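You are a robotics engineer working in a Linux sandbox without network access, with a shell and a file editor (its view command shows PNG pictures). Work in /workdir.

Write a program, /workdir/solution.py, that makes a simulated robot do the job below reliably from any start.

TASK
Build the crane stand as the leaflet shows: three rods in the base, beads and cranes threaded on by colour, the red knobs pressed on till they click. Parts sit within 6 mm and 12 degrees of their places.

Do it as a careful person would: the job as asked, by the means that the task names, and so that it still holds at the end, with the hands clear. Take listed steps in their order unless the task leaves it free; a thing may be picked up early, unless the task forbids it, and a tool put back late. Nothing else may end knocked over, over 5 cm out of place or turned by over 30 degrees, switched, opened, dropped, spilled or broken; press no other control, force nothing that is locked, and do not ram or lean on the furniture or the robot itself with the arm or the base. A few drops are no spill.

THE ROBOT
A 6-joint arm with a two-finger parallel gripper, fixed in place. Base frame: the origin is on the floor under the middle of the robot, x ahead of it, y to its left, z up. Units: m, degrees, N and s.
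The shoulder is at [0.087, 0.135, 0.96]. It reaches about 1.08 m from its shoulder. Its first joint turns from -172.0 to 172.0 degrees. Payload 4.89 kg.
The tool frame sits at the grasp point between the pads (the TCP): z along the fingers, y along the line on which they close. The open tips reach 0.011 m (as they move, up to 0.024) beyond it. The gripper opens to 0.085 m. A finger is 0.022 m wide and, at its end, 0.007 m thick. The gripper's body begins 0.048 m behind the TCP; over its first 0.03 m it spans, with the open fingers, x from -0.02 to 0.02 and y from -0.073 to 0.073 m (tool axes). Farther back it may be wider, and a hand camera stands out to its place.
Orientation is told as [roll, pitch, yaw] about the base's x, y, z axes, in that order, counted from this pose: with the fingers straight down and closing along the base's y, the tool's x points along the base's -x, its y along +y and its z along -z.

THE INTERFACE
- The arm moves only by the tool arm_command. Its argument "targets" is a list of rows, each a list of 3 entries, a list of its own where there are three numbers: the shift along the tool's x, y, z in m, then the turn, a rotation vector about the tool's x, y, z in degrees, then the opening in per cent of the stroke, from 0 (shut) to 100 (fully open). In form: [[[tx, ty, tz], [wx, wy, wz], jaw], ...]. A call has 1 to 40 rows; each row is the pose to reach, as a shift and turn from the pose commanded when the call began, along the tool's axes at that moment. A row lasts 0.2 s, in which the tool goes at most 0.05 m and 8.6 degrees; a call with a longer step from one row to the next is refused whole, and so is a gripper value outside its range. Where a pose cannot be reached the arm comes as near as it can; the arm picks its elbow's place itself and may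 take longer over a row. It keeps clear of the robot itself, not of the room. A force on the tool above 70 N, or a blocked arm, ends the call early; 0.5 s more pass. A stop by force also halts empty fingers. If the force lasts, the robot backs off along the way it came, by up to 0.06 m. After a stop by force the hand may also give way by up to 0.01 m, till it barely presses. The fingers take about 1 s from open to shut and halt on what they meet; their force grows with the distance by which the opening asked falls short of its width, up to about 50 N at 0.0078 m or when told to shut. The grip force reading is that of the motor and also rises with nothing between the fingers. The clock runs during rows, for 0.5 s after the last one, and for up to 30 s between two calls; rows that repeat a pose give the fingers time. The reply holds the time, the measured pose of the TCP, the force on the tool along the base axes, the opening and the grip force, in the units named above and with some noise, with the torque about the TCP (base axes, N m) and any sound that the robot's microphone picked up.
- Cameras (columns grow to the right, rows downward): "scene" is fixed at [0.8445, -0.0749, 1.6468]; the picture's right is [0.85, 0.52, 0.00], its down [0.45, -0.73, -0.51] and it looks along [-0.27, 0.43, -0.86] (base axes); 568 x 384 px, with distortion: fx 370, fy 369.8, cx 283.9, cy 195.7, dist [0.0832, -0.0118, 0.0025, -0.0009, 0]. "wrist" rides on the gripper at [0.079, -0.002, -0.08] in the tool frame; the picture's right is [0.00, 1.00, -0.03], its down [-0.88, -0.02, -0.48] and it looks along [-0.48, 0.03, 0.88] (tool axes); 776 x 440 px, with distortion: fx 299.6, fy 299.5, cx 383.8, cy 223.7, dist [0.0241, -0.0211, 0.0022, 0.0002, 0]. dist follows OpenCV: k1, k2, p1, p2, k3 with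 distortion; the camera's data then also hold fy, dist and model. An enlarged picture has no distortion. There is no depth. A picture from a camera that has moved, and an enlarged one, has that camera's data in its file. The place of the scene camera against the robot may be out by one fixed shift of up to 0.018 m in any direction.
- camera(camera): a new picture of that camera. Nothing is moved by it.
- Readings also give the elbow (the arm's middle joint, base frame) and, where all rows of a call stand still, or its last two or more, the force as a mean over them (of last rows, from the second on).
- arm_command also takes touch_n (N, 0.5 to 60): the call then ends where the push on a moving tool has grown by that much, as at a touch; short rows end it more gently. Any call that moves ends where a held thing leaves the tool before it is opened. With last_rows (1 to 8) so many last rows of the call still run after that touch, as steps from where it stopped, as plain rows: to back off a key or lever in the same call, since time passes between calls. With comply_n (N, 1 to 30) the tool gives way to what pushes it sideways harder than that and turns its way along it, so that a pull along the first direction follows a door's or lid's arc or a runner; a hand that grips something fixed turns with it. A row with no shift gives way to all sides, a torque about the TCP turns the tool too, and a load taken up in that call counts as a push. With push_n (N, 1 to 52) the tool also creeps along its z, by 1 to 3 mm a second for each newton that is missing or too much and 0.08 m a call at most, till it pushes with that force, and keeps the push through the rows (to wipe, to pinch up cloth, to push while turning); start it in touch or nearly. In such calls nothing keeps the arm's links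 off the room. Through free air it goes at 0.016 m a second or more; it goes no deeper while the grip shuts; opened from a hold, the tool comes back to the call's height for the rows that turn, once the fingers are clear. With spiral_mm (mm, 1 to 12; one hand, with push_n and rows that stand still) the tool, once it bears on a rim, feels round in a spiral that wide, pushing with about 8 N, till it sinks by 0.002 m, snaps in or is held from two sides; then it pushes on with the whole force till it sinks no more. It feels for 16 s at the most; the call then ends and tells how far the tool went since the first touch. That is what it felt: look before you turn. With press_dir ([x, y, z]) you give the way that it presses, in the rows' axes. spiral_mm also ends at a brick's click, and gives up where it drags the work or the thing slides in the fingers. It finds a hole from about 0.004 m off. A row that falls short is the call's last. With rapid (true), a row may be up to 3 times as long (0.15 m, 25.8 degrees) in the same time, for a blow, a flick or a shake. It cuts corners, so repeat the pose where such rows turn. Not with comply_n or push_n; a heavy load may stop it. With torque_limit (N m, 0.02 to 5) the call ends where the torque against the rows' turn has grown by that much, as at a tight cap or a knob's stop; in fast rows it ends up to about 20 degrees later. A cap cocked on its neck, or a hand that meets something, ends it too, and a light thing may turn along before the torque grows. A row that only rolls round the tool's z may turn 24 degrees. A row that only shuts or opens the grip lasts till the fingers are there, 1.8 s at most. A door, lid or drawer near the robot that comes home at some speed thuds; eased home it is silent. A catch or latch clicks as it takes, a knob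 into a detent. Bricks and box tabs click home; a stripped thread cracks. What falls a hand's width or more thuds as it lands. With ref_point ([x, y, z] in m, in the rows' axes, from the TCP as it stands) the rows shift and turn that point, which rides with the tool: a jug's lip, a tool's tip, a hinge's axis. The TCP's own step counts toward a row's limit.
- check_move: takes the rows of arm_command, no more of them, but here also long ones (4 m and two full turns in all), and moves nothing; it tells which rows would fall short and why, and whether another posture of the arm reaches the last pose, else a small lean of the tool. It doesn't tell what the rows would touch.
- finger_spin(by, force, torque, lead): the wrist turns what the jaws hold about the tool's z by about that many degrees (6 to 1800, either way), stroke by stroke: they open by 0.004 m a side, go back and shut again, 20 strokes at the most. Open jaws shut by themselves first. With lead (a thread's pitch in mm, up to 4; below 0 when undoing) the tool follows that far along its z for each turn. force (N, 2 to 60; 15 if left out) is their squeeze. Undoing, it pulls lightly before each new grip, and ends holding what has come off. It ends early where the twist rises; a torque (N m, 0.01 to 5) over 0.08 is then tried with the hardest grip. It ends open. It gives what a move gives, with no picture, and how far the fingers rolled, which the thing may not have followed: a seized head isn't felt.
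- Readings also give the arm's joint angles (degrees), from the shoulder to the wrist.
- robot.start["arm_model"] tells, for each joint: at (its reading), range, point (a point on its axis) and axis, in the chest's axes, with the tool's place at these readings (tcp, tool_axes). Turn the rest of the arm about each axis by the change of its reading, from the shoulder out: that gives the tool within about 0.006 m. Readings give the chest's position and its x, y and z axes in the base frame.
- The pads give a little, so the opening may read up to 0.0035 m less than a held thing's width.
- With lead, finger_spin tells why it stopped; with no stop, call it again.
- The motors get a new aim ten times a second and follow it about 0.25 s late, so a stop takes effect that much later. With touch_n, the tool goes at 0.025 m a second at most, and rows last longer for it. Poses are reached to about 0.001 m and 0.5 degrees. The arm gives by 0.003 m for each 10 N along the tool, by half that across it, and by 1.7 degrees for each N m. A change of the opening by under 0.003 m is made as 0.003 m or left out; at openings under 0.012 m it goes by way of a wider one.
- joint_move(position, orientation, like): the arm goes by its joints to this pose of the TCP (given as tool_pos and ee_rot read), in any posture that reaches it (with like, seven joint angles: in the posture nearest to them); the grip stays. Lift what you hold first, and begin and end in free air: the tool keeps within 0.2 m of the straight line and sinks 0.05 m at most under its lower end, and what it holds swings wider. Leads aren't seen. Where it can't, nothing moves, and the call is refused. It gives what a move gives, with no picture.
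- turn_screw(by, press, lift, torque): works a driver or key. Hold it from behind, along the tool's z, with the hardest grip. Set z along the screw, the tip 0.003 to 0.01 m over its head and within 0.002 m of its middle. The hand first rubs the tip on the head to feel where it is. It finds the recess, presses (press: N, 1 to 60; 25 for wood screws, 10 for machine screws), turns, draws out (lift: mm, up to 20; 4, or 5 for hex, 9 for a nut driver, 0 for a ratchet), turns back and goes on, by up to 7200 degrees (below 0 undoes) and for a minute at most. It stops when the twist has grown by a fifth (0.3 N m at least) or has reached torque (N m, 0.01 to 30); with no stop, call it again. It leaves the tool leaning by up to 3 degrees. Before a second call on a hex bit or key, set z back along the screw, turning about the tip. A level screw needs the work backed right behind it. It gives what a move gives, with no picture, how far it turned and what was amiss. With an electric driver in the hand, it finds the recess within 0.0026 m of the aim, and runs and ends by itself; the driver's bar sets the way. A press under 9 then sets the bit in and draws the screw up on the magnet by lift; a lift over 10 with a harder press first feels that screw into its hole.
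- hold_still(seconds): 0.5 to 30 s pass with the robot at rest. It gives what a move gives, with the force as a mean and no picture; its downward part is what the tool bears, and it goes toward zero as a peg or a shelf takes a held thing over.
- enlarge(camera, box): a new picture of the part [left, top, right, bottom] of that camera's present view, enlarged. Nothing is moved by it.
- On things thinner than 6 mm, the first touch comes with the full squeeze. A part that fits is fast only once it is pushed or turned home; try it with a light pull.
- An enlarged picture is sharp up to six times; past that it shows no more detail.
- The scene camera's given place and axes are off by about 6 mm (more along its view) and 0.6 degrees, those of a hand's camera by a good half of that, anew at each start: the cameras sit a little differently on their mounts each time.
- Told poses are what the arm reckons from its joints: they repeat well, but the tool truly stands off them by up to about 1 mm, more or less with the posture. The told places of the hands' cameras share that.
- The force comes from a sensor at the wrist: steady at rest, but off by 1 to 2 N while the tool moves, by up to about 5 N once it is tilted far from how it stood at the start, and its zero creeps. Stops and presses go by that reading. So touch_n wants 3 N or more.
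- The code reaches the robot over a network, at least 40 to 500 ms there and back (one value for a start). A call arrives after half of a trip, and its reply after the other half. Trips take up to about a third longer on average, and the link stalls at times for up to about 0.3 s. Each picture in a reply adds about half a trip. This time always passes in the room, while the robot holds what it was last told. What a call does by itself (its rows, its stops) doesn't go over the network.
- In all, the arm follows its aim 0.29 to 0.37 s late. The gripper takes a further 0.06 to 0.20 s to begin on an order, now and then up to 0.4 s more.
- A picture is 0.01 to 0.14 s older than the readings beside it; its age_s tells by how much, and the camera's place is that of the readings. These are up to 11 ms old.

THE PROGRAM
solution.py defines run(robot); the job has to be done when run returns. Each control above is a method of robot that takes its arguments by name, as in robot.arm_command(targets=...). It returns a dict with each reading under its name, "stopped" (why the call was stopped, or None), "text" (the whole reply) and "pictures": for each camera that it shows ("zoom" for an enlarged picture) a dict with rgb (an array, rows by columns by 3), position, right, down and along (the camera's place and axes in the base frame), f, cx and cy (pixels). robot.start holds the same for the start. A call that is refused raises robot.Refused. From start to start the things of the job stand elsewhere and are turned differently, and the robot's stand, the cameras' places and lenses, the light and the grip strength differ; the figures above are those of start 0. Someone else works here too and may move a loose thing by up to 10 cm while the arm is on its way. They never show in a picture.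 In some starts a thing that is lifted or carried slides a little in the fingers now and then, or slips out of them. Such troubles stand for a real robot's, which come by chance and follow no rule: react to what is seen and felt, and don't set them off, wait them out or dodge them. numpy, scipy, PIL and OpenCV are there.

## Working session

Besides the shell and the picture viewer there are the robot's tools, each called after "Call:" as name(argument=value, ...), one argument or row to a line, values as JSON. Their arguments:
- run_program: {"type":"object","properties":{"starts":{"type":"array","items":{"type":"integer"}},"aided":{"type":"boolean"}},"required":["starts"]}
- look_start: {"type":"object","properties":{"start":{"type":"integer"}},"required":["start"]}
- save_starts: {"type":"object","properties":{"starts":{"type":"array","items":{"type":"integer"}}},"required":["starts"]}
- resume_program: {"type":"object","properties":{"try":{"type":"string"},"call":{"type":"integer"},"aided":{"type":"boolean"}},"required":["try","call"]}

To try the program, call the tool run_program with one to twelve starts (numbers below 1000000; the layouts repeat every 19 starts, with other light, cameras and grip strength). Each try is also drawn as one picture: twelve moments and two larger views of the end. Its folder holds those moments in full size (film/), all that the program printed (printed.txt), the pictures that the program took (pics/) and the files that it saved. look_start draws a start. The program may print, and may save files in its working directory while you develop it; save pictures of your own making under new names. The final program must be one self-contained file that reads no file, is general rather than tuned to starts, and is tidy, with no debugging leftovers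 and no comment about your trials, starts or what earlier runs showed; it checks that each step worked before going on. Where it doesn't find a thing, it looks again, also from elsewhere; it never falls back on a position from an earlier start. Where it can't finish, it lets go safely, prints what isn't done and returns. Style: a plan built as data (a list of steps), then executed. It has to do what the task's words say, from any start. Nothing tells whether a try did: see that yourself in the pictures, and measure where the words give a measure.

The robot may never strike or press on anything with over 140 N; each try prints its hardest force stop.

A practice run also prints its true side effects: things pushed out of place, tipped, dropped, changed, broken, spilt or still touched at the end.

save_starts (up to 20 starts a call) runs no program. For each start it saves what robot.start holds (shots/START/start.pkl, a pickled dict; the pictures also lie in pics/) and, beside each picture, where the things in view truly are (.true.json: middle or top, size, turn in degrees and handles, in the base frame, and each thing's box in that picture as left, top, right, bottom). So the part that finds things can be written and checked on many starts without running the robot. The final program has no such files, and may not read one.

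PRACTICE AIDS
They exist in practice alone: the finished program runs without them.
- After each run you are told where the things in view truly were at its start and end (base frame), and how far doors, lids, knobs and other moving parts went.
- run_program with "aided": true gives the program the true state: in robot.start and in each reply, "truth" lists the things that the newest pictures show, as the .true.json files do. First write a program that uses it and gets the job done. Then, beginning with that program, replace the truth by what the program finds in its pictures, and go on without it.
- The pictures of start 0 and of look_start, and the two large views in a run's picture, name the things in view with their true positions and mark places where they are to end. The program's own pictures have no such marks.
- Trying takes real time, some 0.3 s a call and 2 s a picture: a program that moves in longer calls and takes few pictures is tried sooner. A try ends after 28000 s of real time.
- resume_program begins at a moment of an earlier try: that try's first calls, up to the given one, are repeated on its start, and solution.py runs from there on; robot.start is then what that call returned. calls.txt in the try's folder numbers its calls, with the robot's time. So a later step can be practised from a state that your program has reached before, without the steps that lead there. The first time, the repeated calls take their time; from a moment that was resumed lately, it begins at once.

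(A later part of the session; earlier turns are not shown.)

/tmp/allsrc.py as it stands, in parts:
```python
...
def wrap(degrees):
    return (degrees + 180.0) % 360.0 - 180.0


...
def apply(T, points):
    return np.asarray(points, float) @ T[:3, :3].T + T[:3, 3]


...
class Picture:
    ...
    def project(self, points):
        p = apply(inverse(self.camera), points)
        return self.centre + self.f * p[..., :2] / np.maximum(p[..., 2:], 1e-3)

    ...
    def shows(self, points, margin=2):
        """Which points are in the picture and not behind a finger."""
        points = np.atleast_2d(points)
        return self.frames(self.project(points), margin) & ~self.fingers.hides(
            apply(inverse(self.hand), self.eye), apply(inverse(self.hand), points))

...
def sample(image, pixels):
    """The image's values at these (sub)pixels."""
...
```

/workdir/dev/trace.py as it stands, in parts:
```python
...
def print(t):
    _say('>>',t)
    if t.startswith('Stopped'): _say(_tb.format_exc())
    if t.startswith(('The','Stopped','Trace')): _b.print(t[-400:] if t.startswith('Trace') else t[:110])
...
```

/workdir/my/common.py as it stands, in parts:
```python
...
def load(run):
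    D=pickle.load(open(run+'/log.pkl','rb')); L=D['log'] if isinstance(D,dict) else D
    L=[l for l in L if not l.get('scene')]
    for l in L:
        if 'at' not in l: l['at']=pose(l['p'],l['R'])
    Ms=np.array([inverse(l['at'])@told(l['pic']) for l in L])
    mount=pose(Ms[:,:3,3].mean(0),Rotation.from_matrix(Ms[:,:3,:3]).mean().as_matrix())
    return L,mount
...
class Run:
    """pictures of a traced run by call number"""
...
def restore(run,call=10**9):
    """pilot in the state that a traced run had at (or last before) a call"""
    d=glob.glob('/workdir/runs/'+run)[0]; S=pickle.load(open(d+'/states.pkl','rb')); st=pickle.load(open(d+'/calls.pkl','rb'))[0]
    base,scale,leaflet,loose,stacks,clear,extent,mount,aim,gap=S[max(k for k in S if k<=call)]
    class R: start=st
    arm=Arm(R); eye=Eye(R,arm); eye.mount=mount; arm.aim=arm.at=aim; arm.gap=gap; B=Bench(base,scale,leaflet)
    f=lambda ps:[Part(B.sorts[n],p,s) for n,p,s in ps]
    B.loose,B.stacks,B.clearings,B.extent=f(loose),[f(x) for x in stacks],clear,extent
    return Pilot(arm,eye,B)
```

```bash
cd /workdir && cat src/e_parts.py; cat src/c_vision.py
```

```text
# ---------------------------------------------------------------- finding parts

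GOOD_FIT, FAIR_FIT, CLEAR_EVIDENCE = 0.55, 0.4, 95
# A part's patch of colour: its height, its size and how far its middle may lie from the
# part's (mm), and the least share of it that has to show.
PATCHES = {"rod": (3, 30, 36, 0.02), "bead": (10, 5, 3, 0.15), "knob": (10, 5, 3, 0.15),
           "crane": (19, 14, 12, 0.2), "ring": (12, 9, 0, 0.2), "peg": (6, 1.5, 0, 0.2)}


def leans_of(kind, shape):
    """The ways in which a part may lie, the straightest first; a rod may lean on something."""
    if kind == "crane":
        downs = np.unique(np.round(ConvexHull(shape.vertices).equations[:, :3], 3), axis=0)
        return [pose(axes=swing(down, -UP)) for down in downs[np.argsort(downs[:, 2])]]
    angles = {"rod": (91, 99, 85, 77, 69), "bead": (90,), "knob": (90,)}
    return [turn(Y_AXIS, angle) for angle in angles.get(kind, ())]


class Sort:
    """One sort of part: its shape, its colour and the ways in which it can rest."""

    def __init__(self, kind, scale, colour=None):
        self.kind, self.scale, self.name = kind, scale, f"{colour} {kind}" if colour else kind
        self.hue = {"rod": BRASS_HUE, "knob": CRANE_HUES["red"]}.get(kind, CRANE_HUES.get(colour))
        self.shape = Shape(crane_mesh() if kind == "crane" else lathe(PROFILES[kind]), scale)
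        self.length, self.width = LENGTH[kind] * MM * scale, GRIP_WIDTH[kind] * MM * scale
        self.skin = self.shape.surface(3 * MM)
        yaws = np.array([turn(UP, yaw) for yaw in range(0, 360, {"crane": 10, "rod": 2}.get(kind, 30))])
        self.rests = [yaws @ self.rested(lean) for lean in leans_of(kind, self.shape)]
        self.end_over_end = pose(self.length * UP) @ turn(X_AXIS, 180)

    def rested(self, lean):
        """The part over the origin: a rod with its middle there, others with their underside."""
        middle, lowest = apply(lean, self.skin).mean(0), apply(lean, self.shape.vertices)[:, 2].min()
        return shifted(lean, -np.r_[middle[:2], middle[2] - 3 * MM if self.kind == "rod" else lowest])

    def looks(self, picture, near):
        """How much each pixel looks like such a part, 0 to 1."""
        if self.kind in ("crane", "knob"):
            return picture.likeness(self.hue)
        window = min(int(4 * self.width * picture.pixels_per_metre(near)) | 3, 151)
        if self.kind == "rod":
            warmth = np.log(picture.smooth + 8) @ np.float32([0.5, 0.5, -1])
            disc = cv2.getStructuringElement(cv2.MORPH_ELLIPSE, (window, window))
            return ramp(cv2.morphologyEx(warmth, cv2.MORPH_TOPHAT, disc), 0.1, 0.42)
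        around = cv2.medianBlur(np.ascontiguousarray(picture.rgb), window) / picture.cast
        red, green, blue = cv2.split(np.log((picture.smooth + 8) / (around + 8)))
        warmer = (red + green) / 2 - blue
        if self.kind == "bead":
            return (ramp(np.abs(blue) + np.maximum(-warmer, 0), 0.07, 0.3) * ramp(green, -0.7, -0.4)
                    * ramp(picture.hsv[1], 0.42, 0.3))
        return ramp(red, 0.05, 0.3) * ramp(warmer, 0.06, 0.26)


@dataclass(eq=False)
class Part:
    """A part and its place; one that is not sure may be a trick of the eye."""
    sort: Sort
    place: np.ndarray
    sure: bool = True

    @property
    def middle(self):
        return apply(self.place, self.sort.length / 2 * UP)

    @property
    def lowest(self):
        return apply(self.place, self.sort.shape.vertices)[:, 2].min()

    @property
    def upright(self):
        return self.place[2, 2] > 0.98

    def lookalikes(self):
        """The places in which the part would look much the same."""
        sort = self.sort
        if sort.kind == "rod" and not self.upright:
            return [self.place @ way @ pose(slide * MM * UP) for way in (pose(), sort.end_over_end)
                    for slide in range(-18, 19, 6)]
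        if sort.kind == "knob":
            ways = [pose(), *np.split(sort.rests[0], 2)[0]]
            return [pose(self.middle, way[:3, :3]) @ pose(-sort.length / 2 * UP) for way in ways]
        return [self.place] + [self.place @ turn(UP, 180)] * (sort.kind == "crane")


def without_ridges(votes, reach):
    """A map in which spots stay, while lines and areas that run on for this many cells fade."""
    steps = np.round(reach * heading(np.arange(0.0, 180, 15))[:, :2])
    ridges = [np.minimum(ndimage.shift(votes, s, order=0), ndimage.shift(votes, -s, order=0))
              for s in steps]
    return votes - 0.8 * np.max(ridges, 0)


def apparent_area(picture, clouds):
    pixels = picture.project(clouds)
    pixels -= pixels.mean(1, keepdims=True)
    return np.sqrt(np.abs(np.linalg.det(pixels.transpose(0, 2, 1) @ pixels)))


def settle(sort, matches, guess, reaches=(5, 3, 2, 2)):
    """Fits a part near a guessed place; an upright one is taken to stand nearly straight."""
    shift_sd, turn_sd = 6 * MM, (6, 6, 10)
    if Part(sort, guess).upright:
        turn_sd = {"crane": (2, 2, 10), "rod": (1, 1, 0)}.get(sort.kind, (0.1, 0.1, 0))
        shift_sd = np.multiply(shift_sd, (1, 1, sort.kind != "rod"))
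    return refine(matches, guess, shift_sd, turn_sd, reaches, pose(Part(sort, guess).middle))


class Finder:
    """Looks for parts of one sort within a radius round a point on the table. Nothing is
    sought where screens (shape, place) cover the pictures; props may hide some of a part."""

    def __init__(self, sort, pictures, centre, radius, screens, props):
        self.sort, self.centre, self.radius = sort, centre, radius
        self.pictures = [picture.coarse(centre, 1.3) for picture in pictures]
        self.matches = [Match(sort.shape, p, sort.hue, screens + props) for p in self.pictures]
        self.looks = [sort.looks(picture, centre) for picture in self.pictures]
        for (image, picture), screen in itertools.product(zip(self.looks, self.pictures), screens):
            image[picture.silhouette(*screen) > 0] = -0.01

    def lit(self, points, images=None):
        """How far the pictures that show each point agree that it looks like the part."""
        values, seen = seen_from_above(self.pictures, images or self.looks, points)
        seen = seen * (values >= 0)
        return ((np.sqrt(np.abs(values)) * seen).sum(0) / np.maximum(seen.sum(0), 2)) ** 2

    def standing_guesses(self):
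        """Likely places of standing rods and beads, told by their shafts and their bores."""
        sort, step = self.sort, 1.5 * MM
        grid = level_grid(self.centre, self.radius, step)
        if sort.kind == "rod":
            wide = [cv2.dilate(image, np.ones((3, 3))) for image in self.looks]
            votes = np.mean([self.lit(grid + share * sort.length * UP, wide)
                             for share in np.linspace(0.15, 0.95, 7)], 0)
            return [[pose(grid[at])] for at in peaks(votes, 12 * MM / step, 0.25, 8)]
        if sort.kind == "bead":
            bores = [picture.dark_spots(self.centre, 9 * MM) for picture in self.pictures]
            rises = np.arange(-12, 10, 3.5) * MM
            votes = [self.lit(grid + (sort.length + rise) * UP, bores) for rise in rises]
            return [[pose(grid[at] + rises[np.argmax(votes, 0)[at]] * UP)]
                    for at in peaks(np.max(votes, 0), 14 * MM / step, 0.08, 20)]
        return []

    def resting_guesses(self, rises, fallen):
        """Groups of likely places of parts, told by patches of their colour on these levels."""
        sort, big = self.sort, self.sort.kind in ("rod", "crane")
        if sort.kind == "rod" and not fallen:
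            return
        step = (4 if sort.kind == "crane" else 1.5) * MM
        grid = level_grid(self.centre, self.radius, step) + np.reshape(rises, (-1, 1, 1, 1)) * UP
        height, blur, stray, floor = PATCHES[sort.kind]
        lit = self.lit(grid + height * MM * UP).astype(np.float32)
        votes = [cv2.GaussianBlur(level, (0, 0), blur * MM / step) for level in lit]
        best, levels = np.max(votes, 0), np.argmax(votes, 0)
        if sort.kind != "rod":
            best = without_ridges(best, 4.5 * blur * MM / step)
        for at in peaks(best, 3 * blur * MM / step, floor, 8 if big else 16):
            peak = grid[levels[at]][at]
            near = (norm((grid - peak)[..., :2]) <= stray * MM) * (lit + 0.01)
            likeliest = np.argsort(-near, axis=None)[:min(120, np.count_nonzero(near))]
            leans = sort.rests if fallen else sort.rests[:5 * big]
            yield [pose(peak)] * (not big) + [
                self.best_filled(half, grid.reshape(-1, 3)[likeliest])
                for rests in leans for half in np.split(rests, 2)]

    def best_filled(self, rests, spots):
        """The rest and spot at which the part's colour fills most of its shape."""
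        skin = self.sort.skin[::len(self.sort.skin) // 50 + 1]
        clouds = np.einsum("nij,kj->nki", rests[:, :3, :3], skin) + rests[:, None, :3, 3]
        fill = self.lit(clouds[:, None] + spots[:, None]).mean(-1)
        fill *= sum(apparent_area(p, clouds + spots[0]) for p in self.pictures)[:, None] ** 0.25
        which, spot = np.unravel_index(np.argmax(fill), fill.shape)
        return shifted(rests[which], spots[spot])

    def home_in(self, guess):
        """Fits a part whose place is guessed only roughly."""
        sort, upright = self.sort, Part(self.sort, guess).upright
        if sort.kind == "crane" and not upright:
            return settle(sort, self.matches, guess, (14, 10, 7, 5, 3, 2))
        reach = np.array([6, 6, 0 if sort.kind == "rod" and upright else 10]) * MM
        return settle(sort, self.matches, scan(self.matches, guess, reach, 1.5 * MM))

    def tell_apart(self, place, matches):
        """The clearest fit, by edges and colour, among the places that look like this one."""
        sort, weight = self.sort, 600 if self.sort.kind == "rod" else 0
        axis = np.linspace(0.02, 0.98, 28)[:, None] * sort.length * UP
        return max((settle(sort, matches, way) for way in Part(sort, place).lookalikes()),
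                   key=lambda fit: fit.evidence + weight * self.lit(apply(fit.place, axis)).mean())

    def find(self, expected, rises=(0,), fallen=False):
        """Fits of the parts, the clearest first; the expected ones are tried in any case."""
        sort, fits, distinct = self.sort, [], []
        for group in itertools.chain(([part.place] for part in expected), self.standing_guesses(),
                                     self.resting_guesses(rises, fallen)):
            fit = max(map(self.home_in, group), key=lambda fit: fit.evidence)
            if fit.score > FAIR_FIT and fallen:
                fit = self.tell_apart(fit.place, self.matches)
            fill = self.lit(apply(fit.place, sort.skin)).mean()
            if fit.score > GOOD_FIT and (sort.kind != "bead" or fill > 0.25):
                fits.append(fit)
        for fit in sorted(fits, key=lambda fit: -fit.evidence):
            if not any(overlap(Part(sort, fit.place), Part(sort, other.place)) for other in distinct):
                distinct.append(fit)
        return distinct


def overlap(a, b):
    """Whether two sightings are too close together to be two parts; rods may cross."""
    offset = (b.middle - a.middle) @ a.place[:3, :3]
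    crossed = a.sort.kind == "rod" and abs(a.place[:3, 2] @ b.place[:3, 2]) < 0.9
    return (abs(offset[2]) < 0.8 * a.sort.length and not crossed
            and norm(offset[:2]) < max(0.9 * a.sort.width, 9 * MM))


def measure_part(part, pictures, screens, props):
    """The exact fit of a part that is expected in these close pictures, or None."""
    sort, foot = part.sort, np.r_[part.middle[:2], part.lowest]
    finder = Finder(sort, pictures, foot, 0.06 if sort.kind == "crane" else 0.03, screens, props)
    fits = [fit for fit in finder.find([part], fallen=not part.upright or sort.kind == "knob")
            if norm(Part(sort, fit.place).middle - part.middle) < max(0.016, sort.length / 6)]
    if not fits:
        return None
    sharp = [Match(sort.shape, p.coarse(part.middle, 3.5), sort.hue, screens + props) for p in pictures]
    fit = reconcile(sharp, finder.tell_apart(fits[0].place, sharp))
    if sort.kind == "rod" and part.upright:
        to_tip = pose(sort.length * UP)
        tip = measure_tip(fit.place @ to_tip, 14, pictures, (2 * MM, 2 * MM, 12 * MM))
        fit = Fit(tip.place @ inverse(to_tip), tip.score, tip.worst)
    if sort.kind == "knob" and fit.place[:3, 2] @ part.place[:3, 2] < -0.5:
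        fit.place = fit.place @ sort.end_over_end
    return fit if fit.worst > FAIR_FIT else None


def find_bore(knob, picture):
    """Turns a knob end over end if the end in view calls for it; False if no end is in view."""
    facing = unit(picture.eye - knob.middle) @ knob.place[:3, 2]
    face = knob.place @ pose((facing > 0) * knob.sort.length * UP)
    bore, rim = (apply(face, radius * MM * heading(np.arange(0.0, 360, 20))) for radius in (1.4, 4.8))
    red = sample(picture.likeness(knob.sort.hue, printed=True), picture.project(rim))
    if abs(facing) < 0.58 or (red * picture.shows(rim)).mean() < 0.6:
        return False
    bore, rim = (sample(picture.smooth[..., 0], picture.project(ring)) for ring in (bore, rim))
    if (np.percentile(bore, 20) < 0.75 * np.median(rim)) == (facing > 0):
        knob.place = knob.place @ knob.sort.end_over_end
    return True


def measure_tip(guess, length_mm, pictures, reach):
    """The fit of a rod's upper end."""
    return measure_shape(Shape(rod_end_mesh(length_mm)), BRASS_HUE, guess, pictures, reach)


def measure_shape(shape, hue, guess, pictures, reach):
    """The fit of a shape whose place is known within a box, and its orientation nearly."""
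    rough, sharp = ([Match(shape, picture.coarse(guess[:3, 3], detail), hue) for picture in pictures]
                    for detail in (1.6, 4))
    return reconcile(sharp, refine(sharp, scan(rough, guess, reach, 0.7 * MM),
                                   np.minimum(reach, 2 * MM) / 2, (0.5, 0.5, 0), (4, 3, 2)))


def fit_held_rod(rod, picture):
    """The fit of a held rod's foot, which may have swung along the pads (x)."""
    foot, at = Shape(rod_foot_mesh(), rod.sort.scale), rod.place[:3, 3]
    rough, sharp = ([Match(foot, picture.coarse(at, detail), BRASS_HUE)] for detail in (2, 8))
    guess = scan(rough, rod.place, np.array([25, 1.5, 0]) * MM, 0.5 * MM)
    return refine(sharp, guess, np.array([2, 2, 15]) * MM, 0, (5, 3, 2, 2),
                  pose(at, swing(UP, at - picture.eye)))


def fit_held_piece(piece, picture):
    """The fit of a short held part, which may have slid along its axis (z). A crane is big
    enough to show also how it has spun, and how it has slid along the pads (x)."""
    sort, big = piece.sort, piece.sort.kind == "crane"
    rough, sharp = ([Match(sort.shape, picture.coarse(piece.middle, detail), sort.hue)]
                    for detail in (1.6, 4))

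    def fitted(guess, free):
        shift_sd, turn_sd = ((2, 0.1, 2), (0.5, 2, 8)) if free else ((0.05, 0.05, 0.3), (0.1, 0.1, 4 * big))
< truncated lines 279-287 >
...kept.place, sort.skin)).mean()
    return slid if slid.score > kept.score + 0.08 and moved > 4 * MM * big else kept


def fit_in_hand(load, picture):
    """The place of a held part in the tool frame. One picture tells little of a distance,
    so the part is moved along the line of sight only if it has clearly slid."""
    axis, is_rod = load.place[:3, 2], load.sort.kind == "rod"
    frame = pose(gripped_point(load)) @ turn(Y_AXIS, np.degrees(np.arctan2(axis[0], axis[2])))
    picture, held = picture.in_frame(picture.hand @ frame), inverse(frame) @ load.place
    fit = (fit_held_rod if is_rod else fit_held_piece)(Part(load.sort, held), picture)
    if fit.score < FAIR_FIT:
        return load.place
    ray, shift = unit(apply(fit.place, 0.015 * UP) - picture.eye), (fit.place - held)[:3, 3]
    slid = norm(np.cross(shift, ray)) > 1.5 * MM or norm(shift) > 9 * MM
    place = frame @ (fit.place if slid else shifted(fit.place, -(shift @ ray) * ray))
    return swung_to(load, place[:3, 3]) if is_rod else place


def gripped_point(load):
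    """The point of a held part's axis that lies between the pads."""
    end, axis = load.place[:3, 3], load.place[:3, 2]
    return end + axis * ((0.016 * UP - end) @ axis)


def swung_to(rod, foot):
    """The place of a held rod once its foot is known to be at this point."""
    return pose(foot, swing(rod.place[:3, 2], gripped_point(rod) - foot) @ rod.place[:3, :3])


# ---------------------------------------------------------------- pictures

@lru_cache(maxsize=64)
def finger_shape(gap):
    return Shape([t for low, high in finger_boxes(gap) for t in cuboid(low - 0.3, high + 0.3)])


class Picture:
    """A wrist picture without distortion, and where camera and hand stood."""

    def __init__(self, shot, camera, hand, gap, cast=(1, 1, 1)):
        self.rgb, self.f = shot["rgb"], shot["f"]
        self.centre = np.array([shot["cx"], shot["cy"]])
        if "dist" in shot:
            lens = np.array([[self.f, 0, shot["cx"]], [0, shot["fy"], shot["cy"]], [0, 0, 1]])
            square = lens.copy()
            square[1, 1] = self.f
            maps = cv2.initUndistortRectifyMap(lens, np.array(shot["dist"], float), None, square,
                                               self.rgb.shape[1::-1], cv2.CV_32FC1)
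            self.rgb = cv2.remap(self.rgb, *maps, cv2.INTER_CUBIC, borderMode=cv2.BORDER_REPLICATE)
        self.size = np.array(self.rgb.shape[1::-1])
        self.camera, self.hand, self.gap, self.cast = camera, hand, gap, np.float32(cast)
        self.smooth = cv2.GaussianBlur(self.rgb.astype(np.float32), (0, 0), 1.0) / self.cast
        self.fingers = finger_shape(round(gap, 4))

    def coarse(self, point, pixels_per_mm):
        """This picture with no more than the given detail at a point."""
        factor = int(round(self.pixels_per_metre(point) * MM / pixels_per_mm))
        if factor < 2:
            return self
        width, height = self.size // factor
        rgb = cv2.resize(self.rgb[:height * factor, :width * factor], (width, height),
                         interpolation=cv2.INTER_AREA)
        cx, cy = (self.centre + 0.5) / factor - 0.5
        return Picture({"rgb": rgb, "f": self.f / factor, "cx": cx, "cy": cy},
                       self.camera, self.hand, self.gap, self.cast)

    def in_frame(self, frame):
        """This picture with the camera and the hand counted from another frame."""
        shot = {"rgb": self.rgb, "f": self.f, "cx": self.centre[0], "cy": self.centre[1]}
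        return Picture(shot, *inverse(frame) @ [self.camera, self.hand], self.gap, self.cast)

    @property
    def eye(self):
        return self.camera[:3, 3]

    def project(self, points):
        p = apply(inverse(self.camera), points)
        return self.centre + self.f * p[..., :2] / np.maximum(p[..., 2:], 1e-3)

    def rays(self, pixels):
        flat = (np.asarray(pixels, float) - self.centre) / self.f
        return unit(np.insert(flat, 2, 1, axis=-1)) @ self.camera[:3, :3].T

    def pixels_per_metre(self, point):
        return self.f / max(apply(inverse(self.camera), point)[2], 0.02)

    def frames(self, pixels, margin=2):
        return ((pixels >= margin) & (pixels < self.size - 1 - margin)).all(-1)

    def shows(self, points, margin=2):
        """Which points are in the picture and not behind a finger."""
        points = np.atleast_2d(points)
        return self.frames(self.project(points), margin) & ~self.fingers.hides(
            apply(inverse(self.hand), self.eye), apply(inverse(self.hand), points))

    def silhouette(self, shape, place):
        mask = np.zeros(self.rgb.shape[:2], np.uint8)
        for corners in np.clip(self.project(apply(place, shape.triangles)), -8000, 8000):
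            cv2.fillConvexPoly(mask, np.round(corners).astype(np.int32), 1)
        return mask

    @cached_property
    def clear(self):
        """1 where no finger is in the way."""
        hidden = cv2.dilate(self.silhouette(self.fingers, self.hand), np.ones((7, 7)))
        return 1 - hidden.astype(np.float32)

    @cached_property
    def shade(self):
        """Log brightness, counted from the picture's median."""
        shade = np.log(self.smooth.mean(2) + 8)
        return shade - np.median(shade[self.clear > 0])

    def dark_spots(self, near, size):
        """How much each pixel belongs to a dark patch that is smaller than this size, 0 to 1."""
        width = int(size * self.pixels_per_metre(near)) | 1
        disc = cv2.getStructuringElement(cv2.MORPH_ELLIPSE, (width, width))
        return ramp(cv2.morphologyEx(self.shade, cv2.MORPH_BLACKHAT, disc), 0.05, 0.5)

    @cached_property
    def hsv(self):
        return cv2.split(cv2.cvtColor(self.smooth, cv2.COLOR_RGB2HSV))

    def likeness(self, hue, spread=14.0, printed=False):
        """How much each pixel looks like a strong colour of this hue, 0 to 1.

        Warm hues lie close together and near to that of wood, so they are judged more strictly.
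        """
        h, s, v = self.hsv
        palest = 0.22 if printed else 0.4 if 15 < hue < 90 else 0.28
        off = np.abs(wrap(h - hue)) / (spread if hue < 90 else 2 * spread)
        return ramp(off, 1.33, 0.67) * ramp(s, palest, palest + 0.17) * ramp(v, 15, 30)


def sample(image, pixels):
    """The image's values at these (sub)pixels."""
    flat = np.asarray(pixels, np.float32).reshape(-1, 2)
    grid = np.resize(flat, (len(flat) // 1024 + 1, 1024, 2))
    values = cv2.remap(image, grid, None, cv2.INTER_LINEAR, borderMode=cv2.BORDER_REPLICATE)
    values = values.reshape((-1,) + image.shape[2:])[:len(flat)]
    return values.reshape(np.shape(pixels)[:-1] + image.shape[2:])


# ---------------------------------------------------------------- fitting shapes to pictures

@dataclass
class Fit:
    """A fitted place. score and worst are the share of the shape's edges that was seen, in
    all and in the worst picture; evidence counts the edges seen against those missed."""
    place: np.ndarray
    score: float
    worst: float = 0.0
    evidence: float = -np.inf
    scale: float = 1.0


class Match:
    """The edges of one shape, laid over one picture; others are (shape, place) in its way."""

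    def __init__(self, shape, picture, hue=None, others=()):
        self.shape, self.picture, self.others = shape, picture, others
        self.colour = None if hue is None else picture.likeness(hue, 20.0)
        self.points = self.pixels = self.normals = self.rim = None

    def lay(self, place, count=260):
        picture = self.picture
        points, across, rim = self.shape.outline(
            apply(np.linalg.inv(place), picture.eye), count)
        world = apply(place, points)
        keep = self.visible(world)
        self.points, self.rim = points[keep], rim[keep]
        self.pixels = picture.project(world[keep])
        along = np.cross(across[keep] @ place[:3, :3].T, unit(world[keep] - picture.eye))
        self.normals = unit(picture.project(world[keep] + MM * along) - self.pixels) @ [[0, 1], [-1, 0]]

    def visible(self, points):
        keep = self.picture.shows(points)
        for shape, place in self.others:
            local = inverse(place)
            keep &= ~shape.hides(apply(local, self.picture.eye), apply(local, points))
        return keep

    def strength(self, pixels):
        """Edge contrast at pixels (points by tries), raw and as a merit from 0 to 1."""
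        normals, image = self.normals[:, None], self.picture.smooth
        tangents = normals[..., ::-1] * (1, -1)
        contrast = norm(sample(image, pixels + normals) - sample(image, pixels - normals))
        askew = norm(sample(image, pixels + tangents) - sample(image, pixels - tangents))
        clean = np.maximum(contrast - askew, 0)
        merit = clean / (clean + 10)
        if self.colour is not None:
            rise = sample(self.colour, pixels + 3 * normals) - sample(self.colour, pixels - 4 * normals)
            merit *= np.where(self.rim[:, None], 0.45 + 0.55 * np.clip(2 * rise, -0.5, 1), 1)
        return contrast, merit

    def snap(self, reach):
        """Each point's offset to the likeliest edge across it, and that edge's merit."""
        offsets = np.arange(-int(reach) - 1, int(reach) + 2)
        contrast, merit = self.strength(
            self.pixels[:, None] + offsets[:, None] * self.normals[:, None])
        left, mid, right = contrast[:, :-2], contrast[:, 1:-1], contrast[:, 2:]
        merit = merit[:, 1:-1] * ((mid >= left) & (mid > right))
        pick = (np.arange(len(merit)),
                np.argmax(merit * np.exp(-0.7 * (offsets[1:-1] / reach) ** 2), 1))
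        fraction = (right - left) / np.maximum(2 * (2 * mid - left - right), 1e-6)
        return offsets[1:-1][pick[1]] + np.clip(fraction[pick], -1, 1), merit[pick]


def scan(matches, guess, reach, step):
    """The guess, shifted within a box (half sizes in m) to where most of its edges are seen."""
    ticks = [np.arange(-round(r / step), round(r / step) + 1) * step for r in np.broadcast_to(reach, 3)]
    offsets = np.stack(np.meshgrid(*ticks), -1).reshape(-1, 3)
    merit = -norm(offsets)
    for match in matches:
        match.lay(guess, 70)
        if len(match.points):
            points = apply(guess, match.points)[:, None] + offsets
            merit = merit + match.strength(match.picture.project(points))[1].sum(0)
    return shifted(guess, offsets[np.argmax(merit)])


def refine(matches, guess, shift_sd, turn_sd, reaches=(10, 5, 3, 2), frame=None, scale_sd=0.0):
    """Moves a shape from a guessed place until its edges lie on the pictures' edges.

    shift_sd (m) and turn_sd (degrees) say how far off the guess may be along and
    about the axes of `frame`, which by default are the base's, at the shape's origin.
    """
    frame = pose(guess[:3, 3]) if frame is None else frame
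    spread = np.r_[np.broadcast_to(shift_sd, 3), np.radians(np.broadcast_to(turn_sd, 3)), scale_sd]
    local, state = inverse(frame) @ guess, np.zeros(7)

    def moved():
        x = state * spread
        return pose(x[:3], Rotation.from_rotvec(x[3:6]).as_matrix() * (1 + x[6])) @ local

    for reach in reaches:
        planes = []
        for match in matches:
            match.lay(frame @ moved())
            if len(match.points) < 8:
                continue
            offset, merit = match.snap(reach)
            picture, found = match.picture, match.pixels + offset[:, None] * match.normals
            normal = unit(np.cross(picture.rays(found),
                                   picture.rays(found + match.normals[:, ::-1] * (1, -1))))
            depth = apply(inverse(picture.camera) @ frame @ moved(), match.points)[:, 2:]
            normal = normal @ frame[:3, :3] * picture.f / depth
            planes.append((match.points, normal, normal @ apply(inverse(frame), picture.eye), merit))
        if not planes:
            return Fit(guess, 0.0)
        points, normal, level, merit = (np.concatenate(column) for column in zip(*planes))
        for softness in (reach, reach / 2, reach / 4, reach / 4):
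            at = apply(moved(), points)
            miss, lever = np.sum(normal * at, 1) - level, at - (state * spread)[:3]
            slope = np.c_[normal, np.cross(lever, normal), np.sum(lever * normal, 1)] * spread
            weighted = slope.T * merit ** 2 / (1 + (miss / softness) ** 2) ** 2
            state -= np.linalg.solve(weighted @ slope + np.eye(7), weighted @ miss + state)
    place, scale = frame @ moved(), 1 + state[6] * scale_sd
    hits = np.minimum(2 * merit, 1) * (np.abs(miss) < 1.5)
    worst = min(part.mean() for part in np.split(hits, np.cumsum([len(p[0]) for p in planes])[:-1]))
    return Fit(pose(place[:3, 3], place[:3, :3] / scale), hits.mean(), worst, np.sum(hits - 0.4), scale)


def reconcile(matches, fit):
    """A fit that splits the difference where the pictures disagree by a hair."""
    at = fit.place[:3, 3]
    fits = [refine([match], fit.place, (MM, MM, 0), 0, (6, 4, 3, 2),
                   pose(at, swing(UP, at - match.picture.eye))) for match in matches]
    fits = [single for single in fits if single.score] or [fit]
    scores = [single.score for single in fits]
    return Fit(np.mean([single.place for single in fits], 0), np.mean(scores), min(scores))


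class PadMatch(Match):
    """The pads' light sides against the dark fingers."""

    def __init__(self, picture, wider=0.0):
        super().__init__(Shape(pad_mesh(picture.gap + wider)), picture)

    def visible(self, points):
        return self.picture.frames(self.picture.project(points))

    def strength(self, pixels):
        contrast, merit = super().strength(pixels)
        step, image = 1.5 * self.normals[:, None], self.picture.smooth
        rise = (sample(image, pixels + step) - sample(image, pixels - step)).sum(-1)
        return contrast, merit * np.where(rise > 0, 1, 0.2)


def fit_pads(narrow, wide):
    """Where the pads are seen, in two pictures whose camera is given in the tool frame.
    Their ends show faintly and the gap reads with noise, so several guesses are compared."""
    rough = [PadMatch(picture.coarse(np.zeros(3), 1.3)) for picture in (narrow, wide)]
    guess = refine(rough, scan(rough, pose(), 13 * MM, MM), 3 * MM, 0, (3, 2)).place
    pairs = [[PadMatch(narrow, wider), PadMatch(wide)] for wider in np.linspace(-0.8, 0.8, 5) * MM]
    fits = [refine(pair, shifted(guess, slide * UP), 3 * MM, 0.15, (6, 4, 3, 2))
            for pair in pairs for slide in np.arange(-7, 8) * MM]
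    return max(fits, key=lambda fit: fit.score)


def colour_cast(picture, pads):
    """The light's colour, as a factor for each channel. Only half of the grey pads' tint
    is counted, since the table throws its own colour on them."""
    middles = np.reshape(pad_mesh(picture.gap), (-1, 3, 3)).mean(1) * MM
    grey = sample(cv2.blur(picture.smooth, (7, 7)), picture.project(apply(pads, middles))).mean(0)
    return np.sqrt(grey / grey.mean())
```

```bash
cd /workdir && cat src/d_survey.py; grep -n -A25 "^class Sort" src/*.py | head -60; grep -n "CRANE_HUES" src/*.py
```

```text
# ---------------------------------------------------------------- table, base and leaflet

def level_grid(centre, radius, step):
    """A level square of points round a centre; x runs along the rows."""
    ticks = np.arange(-radius, radius + step / 2, step)
    x, y = np.meshgrid(ticks, ticks)
    return (centre + np.stack([x, y, 0 * x], -1)).astype(np.float32)


def peaks(votes, spacing, floor, count):
    """The indices of the highest local maxima of a map, best first."""
    votes, found = votes.copy(), []
    while len(found) < count and votes.max() > floor:
        row, column = np.unravel_index(np.argmax(votes), votes.shape)
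        found.append((row, column))
        cv2.circle(votes, (int(column), int(row)), int(spacing), float(floor), -1)
    return found


def seen_from_above(pictures, images, grid):
    """Each picture's image at the grid's points, and where these are in view."""
    pixels = [picture.project(grid) for picture in pictures]
    return (np.array([sample(image, at) for image, at in zip(images, pixels)]),
            np.array([sample(picture.clear, at) * picture.frames(at)
                      for picture, at in zip(pictures, pixels)]))


def rough_level(pictures, centre):
    """The height at which the pictures' patterns agree best."""
    patterns = [np.tanh(4 * (cv2.GaussianBlur(p.shade, (0, 0), 1.5)
                             - cv2.GaussianBlur(p.shade, (0, 0), 5))) for p in pictures]

    def agreement(height):
        values, seen = seen_from_above(pictures, patterns,
                                       level_grid(np.r_[centre[:2], height], 0.6, 6 * MM))
        own = ((values * seen) ** 2).sum(0)
        return np.sum((values * seen).sum(0) ** 2 - own) / (np.sum(own * (seen.sum(0) - 1)) + 1)

    best = max(pictures[0].eye[2] - np.arange(0.25, 0.7, 0.012), key=agreement)
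    return max(best + np.arange(-9, 10, 3) * MM, key=agreement)


def find_base(pictures, centre, radius):
    """The dark bar whose top lies near the height of `centre`, or None."""
    step, shape = 4 * MM, Shape(base_mesh())
    grid = level_grid(centre, radius, step)
    values, seen = seen_from_above(pictures, [p.shade for p in pictures], grid)
    shade = ((values * seen).sum(0) / np.maximum(seen.sum(0), 1e-3)).astype(np.float32)
    patch = level_grid(np.zeros(3), 0.18, step)
    yaws, darkness = np.arange(0, 180, 4), []
    for yaw in yaws:
        u, v = (patch @ heading(a) / MM for a in (yaw, yaw + 90))
        half_u, half_v = BASE_SIZE[0] / 2, BASE_SIZE[1] / 2
        inside = (abs(u) < half_u) & (abs(v) < half_v)
        sides = [(abs(v - sign * (half_v + 14)) < 8) & (abs(u) < half_u) for sign in (1, -1)]
        sides += [(abs(u - sign * (half_u + 20)) < 8) & (abs(v) < half_v) for sign in (1, -1)]
        steps = [cv2.filter2D(shade, -1, side / side.sum() - inside / inside.sum()) for side in sides]
        darkness.append(np.min(steps[:2], 0) + np.mean(steps, 0))
    matches, fits = [Match(shape, picture) for picture in pictures], []
    for at in peaks(np.max(darkness, 0), 0.06 / step, 0.1, 4):
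        for rise in (-10 * MM, 0, 10 * MM):
            guess = pose(grid[at] + rise * UP) @ turn(UP, yaws[np.argmax(darkness, 0)[at]])
            fits.append(refine(matches, guess, 10 * MM, (0, 0, 3), (7, 5, 3, 2, 2), scale_sd=0.04))
    return max((fit for fit in fits if fit.score > 0.65 and abs(fit.scale - 1) < 0.12),
               key=lambda fit: fit.score, default=None)


def find_clearings(pictures, centre, things):
    """Spots on the table, among the things (points) but far from each, that look even."""
    step = 3 * MM
    grid = level_grid(centre, 0.65, step)
    values, seen = seen_from_above(pictures, [p.shade for p in pictures], grid)
    shade = (values * seen).sum(0) / np.maximum(seen.sum(0), 1e-3)
    uneven = np.sqrt(np.abs(cv2.blur(shade ** 2, (21, 21)) - cv2.blur(shade, (21, 21)) ** 2))
    cells = np.clip((things - grid[0, 0])[:, :2] / step, 0, len(grid) - 1).astype(np.int32)
    free = np.ones(shade.shape, np.uint8)
    free[cells[:, 1], cells[:, 0]] = 0
    among = cv2.fillConvexPoly(np.zeros_like(free), cv2.convexHull(cells), 1)
    room = np.minimum(cv2.distanceTransform(free, cv2.DIST_L2, 5) * step, 0.12)
    return [grid[at] for at in peaks(among * room - 0.3 * uneven, 0.04 / step, 0, 12)]


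def matched_points(pictures):
    """Points in space whose looks are the same in two of the pictures."""
    sift, cloud = cv2.SIFT_create(contrastThreshold=0.02), []
    marks = [sift.detectAndCompute(cv2.cvtColor(p.rgb, cv2.COLOR_RGB2GRAY), p.clear.astype(np.uint8))
             for p in pictures]
    for (a, (keys_a, looks_a)), (b, (keys_b, looks_b)) in itertools.combinations(zip(pictures, marks), 2):
        eyes = np.array([a.eye, b.eye])
        if min(len(keys_a), len(keys_b)) < 2 or norm(a.eye - b.eye) < 0.05:
            continue
        for best, second in cv2.BFMatcher().knnMatch(looks_a, looks_b, k=2):
            if best.distance < 0.8 * second.distance:
                rays = np.array([a.rays(keys_a[best.queryIdx].pt), b.rays(keys_b[best.trainIdx].pt)])
                point = meet_rays(eyes, rays)
                if angle_between(point - eyes, rays).max() < 0.2 < 5 < angle_between(*rays):
                    cloud.append(point)
    return np.reshape(cloud, (-1, 3))


def leaning_plane(cloud, eye):
    """A frame (x right, y up, z toward the eye) on the steep plane with most of the points."""
    chance, best = np.random.default_rng(0), np.zeros(len(cloud), bool)
    for a, b, c in cloud[chance.integers(len(cloud), size=(600, 3))] if len(cloud) else ():
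        normal = unit(np.cross(b - a, c - a))
        near = np.abs((cloud - a) @ normal) < 4 * MM
        if 0.4 < norm(normal[:2]) and near.sum() > best.sum():
            best = near
    if best.sum() < 30:
        return None
    middle = cloud[best].mean(0)
    normal = np.linalg.svd(cloud[best] - middle, full_matrices=False)[2][2]
    normal *= np.sign(normal @ (eye - middle))
    right = unit(np.cross(UP, normal))
    return pose(middle, np.array([right, np.cross(normal, right), normal]).T)


def find_leaflet(pictures, table):
    """The leaflet's frame, with its origin in the middle of the view from above, or None."""
    cloud = matched_points(pictures)
    plane = leaning_plane(cloud[cloud[:, 2] > table + 0.04], pictures[-1].eye)
    return None if plane is None else read_leaflet(pictures[-1], plane, table)[0]


def read_leaflet(picture, plane, table):
    """The leaflet's frame and the drawn cranes' colours (lower row, upper row; None if unsure).

    The finished stand is drawn once from the side and once from above; both are read.
    """
    grid = apply(plane, level_grid(np.zeros(3), 0.34, MM))
    pixels, names = picture.project(grid), list(CRANE_HUES)
    inks = [sample(picture.likeness(hue, printed=True), pixels) for hue in CRANE_HUES.values()]
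    inks = np.array([np.maximum(cv2.blur(ink, (9, 7)) - cv2.blur(ink, (61, 61)), 0) for ink in inks])
    inks *= picture.frames(pixels) & (grid[..., 2] > table)
    any_ink, best = np.sqrt(inks.max(0)), (-1, None, None)
    for size, lean in itertools.product((0.96, 0.98, 1, 1.02, 1.04), range(-3, 4)):
        spots = np.round(size * DRAWN_CRANES @ turn(UP, lean)[:2, :2].T).astype(int)
        votes = sum(np.roll(any_ink, (-y, -x), (0, 1)) for x, y in spots)
        if votes.max() > best[0]:
            best = votes.max(), lean, spots + np.unravel_index(np.argmax(votes), votes.shape)[::-1]
    _, lean, spots = best
    x, y = spots.T % len(grid)
    evidence = inks[:, y, x].T
    lower, upper, above = evidence.reshape(3, 3, -1)
    chosen = linear_sum_assignment(np.vstack([lower, (upper + above) / 2]), maximize=True)[1]
    sure = evidence[np.arange(9), np.r_[chosen, chosen[3:]]].min() > 0.15
    frame = pose(grid[y[7], x[7]], plane[:3, :3]) @ turn(UP, lean) @ pose(-DRAWN_CRANES[7, 1] * MM * Y_AXIS)
    return frame, [names[k] for k in chosen] if sure else None


src/e_parts.py:19:class Sort:
src/e_parts.py-20-    """One sort of part: its shape, its colour and the ways in which it can rest."""
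src/e_parts.py-21-
src/e_parts.py-22-    def __init__(self, kind, scale, colour=None):
src/e_parts.py-23-        self.kind, self.scale, self.name = kind, scale, f"{colour} {kind}" if colour else kind
src/e_parts.py-24-        self.hue = {"rod": BRASS_HUE, "knob": CRANE_HUES["red"]}.get(kind, CRANE_HUES.get(colour))
src/e_parts.py-25-        self.shape = Shape(crane_mesh() if kind == "crane" else lathe(PROFILES[kind]), scale)
src/e_parts.py-26-        self.length, self.width = LENGTH[kind] * MM * scale, GRIP_WIDTH[kind] * MM * scale
src/e_parts.py-27-        self.skin = self.shape.surface(3 * MM)
src/e_parts.py-28-        yaws = np.array([turn(UP, yaw) for yaw in range(0, 360, {"crane": 10, "rod": 2}.get(kind, 30))])
src/e_parts.py-29-        self.rests = [yaws @ self.rested(lean) for lean in leans_of(kind, self.shape)]
src/e_parts.py-30-        self.end_over_end = pose(self.length * UP) @ turn(X_AXIS, 180)
src/e_parts.py-31-
src/e_parts.py-32-    def rested(self, lean):
src/e_parts.py-33-        """The part over the origin: a rod with its middle there, others with their underside."""
src/e_parts.py-34-        middle, lowest = apply(lean, self.skin).mean(0), apply(lean, self.shape.vertices)[:, 2].min()
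src/e_parts.py-35-        return shifted(lean, -np.r_[middle[:2], middle[2] - 3 * MM if self.kind == "rod" else lowest])
src/e_parts.py-36-
src/e_parts.py-37-    def looks(self, picture, near):
src/e_parts.py-38-        """How much each pixel looks like such a part, 0 to 1."""
src/e_parts.py-39-        if self.kind in ("crane", "knob"):
src/e_parts.py-40-            return picture.likeness(self.hue)
src/e_parts.py-41-        window = min(int(4 * self.width * picture.pixels_per_metre(near)) | 3, 151)
src/e_parts.py-42-        if self.kind == "rod":
src/e_parts.py-43-            warmth = np.log(picture.smooth + 8) @ np.float32([0.5, 0.5, -1])
src/e_parts.py-44-            disc = cv2.getStructuringElement(cv2.MORPH_ELLIPSE, (window, window))
src/b_shapes.py:18:CRANE_HUES = {"red": 1.0, "orange": 29.0, "yellow": 55.0, "green": 119.0,
src/d_survey.py:131:    pixels, names = picture.project(grid), list(CRANE_HUES)
src/d_survey.py:132:    inks = [sample(picture.likeness(hue, printed=True), pixels) for hue in CRANE_HUES.values()]
src/e_parts.py:24:        self.hue = {"rod": BRASS_HUE, "knob": CRANE_HUES["red"]}.get(kind, CRANE_HUES.get(colour))
src/g_bench.py:14:        sorts += [Sort("crane", scale, colour) for colour in CRANE_HUES]
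```

```bash
cd /workdir/my && export OMP_NUM_THREADS=1 && nproc && cat > hues.py <<'E'
from common import *
from multiprocessing import Pool
def hue_of(part,pics):
    out=[]
    for p in pics:
        pts=apply(part.place,part.sort.skin); pts=pts[p.shows(pts)]
        if len(pts)<50: continue
        h,s,v=[sample(i,p.project(pts)) for i in p.hsv]
        px=np.round(p.project(pts)).astype(int); h,s,v=[i[px[:,1],px[:,0]] for i in p.hsv]
        k=s>0.3
        if k.sum()>20: out.append(np.median(wrap(h[k]-part.sort.hue)))
    return out
def one(d):
    try:
        R=Run(d); S=pickle.load(open(d+'/states.pkl','rb')); P=restore(os.path.basename(d),min(S)); B=P.bench
        cs=[c for c in R.calls if R.L[c-1][0]=='camera'][:5]; pics=R(*cs)
        s=os.path.basename(d)+' cast %s '%R.cast
        for p in B.loose:
            if p.sort.kind=='crane':
                h=hue_of(p,pics); s+=' %s %4.0f'%(p.sort.name[:3],np.median(h) if h else 999)
        return s
    except Exception as e: return d+repr(e)
ds=sorted(sum([glob.glob('/workdir/runs/%s_*'%k) for k in ('029','030','035','040','043','047')],[]))
with Pool(4) as p:
    for s in p.imap(one,ds): print(s)
E
time python hues.py
```

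```text
1
029_start2000 cast [1.   0.98 1.01]  red    4 ora    2 yel    3 gre    2 blu   -3 pur   -6
029_start2001 cast [1.05 0.98 0.96]  red   -3 ora   -6 yel   -7 gre   -8 blu   -2 pur   -6
029_start2002 cast [1.01 1.01 0.97]  red   -0 ora    0 yel    2 gre    6 blu   -1 pur  -10
029_start2003 cast [1.   1.01 1.  ]  red    3 ora   -4 yel   -8 gre    1 blu    5 pur    3
029_start2004 cast [1.04 0.99 0.96]  red   -6 ora   -4 yel   -3 gre   -3 blu   -5 pur   -8
029_start2005 cast [1.02 0.98 0.99]  red    4 ora    0 yel   -1 gre   -5 blu    2 pur    3
029_start2006 cast [1.05 0.98 0.97]  red    2 ora   -0 yel    0 gre    1 blu   -3 pur   -3
029_start2007 cast [1.   1.01 1.  ]  red   11 ora    3 yel    1 gre    5 blu    4 pur    2
029_start2008 cast [1.02 0.99 0.99]  red    3 ora   -2 yel   -4 gre    0 blu   -0 pur   -1
029_start2009 cast [1.02 0.99 0.98]  red    4 ora    2 yel    4 gre    8 blu   -1 pur   -8
029_start2010 cast [1.01 1.01 0.98]  red   -1 ora   -3 yel   -5 gre    2 blu    1 pur   -2
029_start2011 cast [1.01 0.99 1.01]  red    7 ora    2 yel    0 gre    6 blu    3 pur   -1
030_start2012 cast [1.04 0.99 0.97]  red    7 ora    5 yel    7 gre    7 blu   -1 pur   -7
030_start2013 cast [1.02 1.03 0.95]  red    2 ora   -1 yel   -4 gre   -6 blu    0 pur   -1
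030_start2014 cast [1.01 1.02 0.97]  red    3 ora   -3 yel   -4 gre    4 blu    2 pur   -3
030_start2015 cast [1.03 1.02 0.95]  red   -7 ora   -6 yel   -6 gre   -1 blu   -1 pur  -11
030_start2016 cast [1.02 1.   0.98]  red    3 ora   -2 yel   -5 gre   -5 blu    1 pur    2
030_start2017 cast [1.01 1.   0.99]  red   -2 ora   15 yel  -11 gre    3 blu    6 pur   -2
030_start2018 cast [1.03 0.98 0.99]  red   -2 ora   -5 yel   -7 gre   -5 blu   -1 pur   -2
030_start2019 cast [1.03 1.01 0.95]  red   -1 ora   -1 yel   -1 gre    4 blu    0 pur   -9
030_start2020 cast [0.99 1.02 0.99]  red   -1 ora   -4 yel   -6 gre    1 blu    1 pur   -6
030_start2021 cast [1.02 1.01 0.96]  red    1 ora   -4 yel   -7 gre   -1 blu    1 pur   -1
030_start2022 cast [1.06 0.98 0.96]  red    9 ora   -0 yel   -4 gre   -3 blu    7 pur   16
030_start2023 cast [1.01 0.98 1.  ]  red   -5 ora   -3 yel   -3 gre   -8 blu   -6 pur   -6
035_start2024 cast [1.01 1.01 0.99]  red    0 ora    0 yel    0 gre   -1 blu   -1 pur   -6
035_start2025 cast [1.03 0.99 0.99]  red    4 ora   -4 yel   -8 gre  -10 blu    3 pur   15
035_start2026 cast [1.03 1.   0.97]  red   -0 ora   -3 yel   -6 gre    1 blu    1 pur   -5
035_start2027 cast [1.   1.02 0.97]  red   -3 ora   -6 yel   -8 gre   -8 blu   -0 pur    1
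035_start2028 cast [1.02 1.03 0.95]  red    1 ora   -7 yel  -10 gre   -9 blu    1 pur    7
035_start2029 cast [1.03 1.   0.96]  red    1 ora   -2 yel   -3 gre   -4 blu   -1 pur    2
035_start2030 cast [1.02 0.99 0.98]  red    5 ora   -0 yel   -2 gre   -7 blu   -3 pur   -0
035_start2031 cast [1.06 0.99 0.94]  red    2 ora    1 yel    1 gre    3 blu   -2 pur   -7
035_start2032 cast [1.01 1.01 0.98]  red    1 ora   -1 yel   -1 gre  -10 blu   -1 pur    6
035_start2033 cast [0.97 1.01 1.02]  red   -0 ora   -4 yel   -6 gre    4 blu    4 pur   -4
035_start2034 cast [1.02 1.02 0.97]  red    3 ora   -0 yel    0 gre    5 blu    3 pur    5
035_start2035 cast [0.99 1.01 1.  ]  red    2 ora    1 yel    2 gre    6 blu    1 pur  -10
040_start2036 cast [1.01 0.99 1.  ]  red    4 ora    1 yel    1 gre    6 blu    1 pur   -5
040_start2037 cast [1.02 0.99 0.99]  red   -2 ora   -2 yel   -1 gre   -6 blu   -4 pur   -7
040_start2038 cast [1.01 0.98 1.  ]  red    2 ora   -2 yel   -3 gre    0 blu    1 pur   -1
040_start2039 cast [0.98 0.99 1.02]  red    2 ora   -0 yel   -1 gre   -5 blu   -3 pur   -1
040_start2040 cast [1.03 1.   0.97]  red   11 ora    3 gre    2 blu    3 pur   20
040_start2041 cast [1.03 0.98 0.99]  red    8 ora    4 yel    4 gre    4 blu    3 pur   -2
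040_start2042 cast [0.99 1.   1.01]  red   -3 ora   -6 yel   -9 gre   -5 blu   -0 pur    1
040_start2043 cast [1.03 0.99 0.98]  red   -5 ora   -3 yel   -9 gre   -9 blu   -1 pur    2
040_start2044 cast [1.   1.02 0.98]  red   -5 ora   -5 yel   -6 gre   -4 blu   -2 pur   -3
040_start2045 cast [0.99 1.02 1.  ]  red    8 ora   -0 yel   -4 gre    7 blu    9 pur    5
040_start2046 cast [1.04 0.99 0.96]  red   -3 ora   -4 yel   -5 gre   -6 blu   -1 pur   -3
040_start2047 cast [1.03 1.   0.97]  red   -0 ora   -3 yel   -3 gre    2 blu    0
043_start2048 cast [0.99 1.   1.01]  red   -1 ora   -4 yel   -6 gre   -3 blu   -2 pur    1
043_start2049 cast [0.99 1.   1.01]  red    7 ora    1 yel   -0 gre    4 blu    5 pur   -1
043_start2050 cast [1.01 1.02 0.97]  red   -0 ora   -4 yel   -8 gre   -1 blu    2 pur   -0
043_start2051 cast [0.96 1.03 1.01]  red    7 ora    4 yel    4 gre   12 blu    3 pur   -7
043_start2052 cast [1.02 1.01 0.97]  red    8 ora    2 yel    0 gre    8 blu    3 pur    1
043_start2053 cast [1.03 0.98 0.98]  red   -4 ora   -3 yel   -3 gre   -0 blu   -2 pur   -7
043_start2054 cast [1.04 0.99 0.97]  red    4 ora    1 yel   -0 gre  -10 blu   -1 pur   -4
043_start2055 cast [1.   0.99 1.01]  red   -5 ora   -4 yel   -3 gre    1 blu   -2 pur  -10
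043_start2056 cast [1.02 0.99 0.99]  red   -1 ora   -1 yel   -1 gre   -1 blu   -1 pur   -7
043_start2057 cast [1.01 1.01 0.98]  red    1 ora   -3 yel   -7 gre   -7 blu    4 pur   -3
043_start2058 cast [1.01 1.02 0.97]  red    6 ora    1 yel   -1 gre    2 blu    2 pur    1
043_start2059 cast [1.04 0.99 0.96]  red    1 ora   -4 yel   -6 gre    2 blu    3 pur   -4
047_start2069 cast [0.98 1.01 1.01]  red   -5 ora   15 yel  -11 gre   -8 blu    2 pur    8
real	1m7.418s
user	2m2.982s
sys	0m7.832s
```

```bash
cd /workdir && head -5 runs/046_start2065/calls.txt | cut -c1-200; grep -n -i -c "snap\|click" runs/046_start2065/calls.txt; cd my && cat > kn.py <<'E'
from common import *
for d in sorted(glob.glob('/workdir/runs/043_*'))[:5]:
    st,L=pickle.load(open(d+'/calls.pkl','rb'))
    print(os.path.basename(d))
    for i,(n,k,e) in enumerate(L):
        if 'snap' in str(e.get('heard')):
            print('  ',e.get('heard'),' | '.join('%.1f %.0fN%s'%(x['tool_pos'][2]*1000,x.get('mean force',x['force'])[2],'*'*(x is e)) for _,_,x in L[i-3:i+4] if 'tool_pos' in x))
E
python kn.py
```

```text
1 1.1 s arm_command
2 3.2 s arm_command
3 3.4 s enlarge
4 5.6 s arm_command
5 5.7 s enlarge
0
043_start2048
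   snap 918.0 6N | 917.9 9N | 917.7 13N | 916.7 17N* | 917.3 1N | 947.3 -0N | 947.2 -0N
   snap 918.2 4N | 918.0 8N | 917.7 13N | 916.7 15N* | 917.7 -0N | 948.1 -0N | 947.9 -0N
   snap 918.2 5N | 917.9 9N | 917.8 14N | 916.5 15N* | 917.9 -0N | 948.5 -0N | 992.0 -0N
043_start2049
043_start2050
   snap 924.5 3N | 924.2 8N | 923.6 13N | 922.5 16N* | 924.0 -0N | 954.6 -1N | 954.7 -1N
   snap 924.6 2N | 924.0 7N | 923.8 11N | 922.7 14N* | 924.6 -1N | 954.9 -1N | 954.9 -1N
   snap 924.4 3N | 924.2 7N | 923.9 11N | 923.0 14N* | 924.1 -1N | 954.6 -1N | 998.5 0N
043_start2051
   snap 923.5 4N | 923.2 8N | 922.9 12N | 921.9 14N* | 923.1 -0N | 953.1 0N | 953.7 -0N
   snap 923.4 4N | 923.2 7N | 923.0 11N | 921.9 15N* | 923.5 0N | 953.5 -0N | 953.6 0N
   snap 923.3 6N | 923.0 10N | 923.0 14N | 922.0 17N* | 922.3 1N | 952.5 0N | 1001.9 1N
043_start2052
   snap 931.0 7N | 930.8 11N | 930.9 15N | 929.8 17N* | 931.1 1N | 961.5 -0N | 961.3 -0N
   snap 931.5 5N | 931.4 9N | 931.2 13N | 929.9 17N* | 931.3 0N | 961.7 0N | 1000.9 0N
   snap 931.3 6N | 931.1 11N | 930.9 15N | 929.9 17N* | 930.4 1N | 961.0 0N | 1000.7 2N
```

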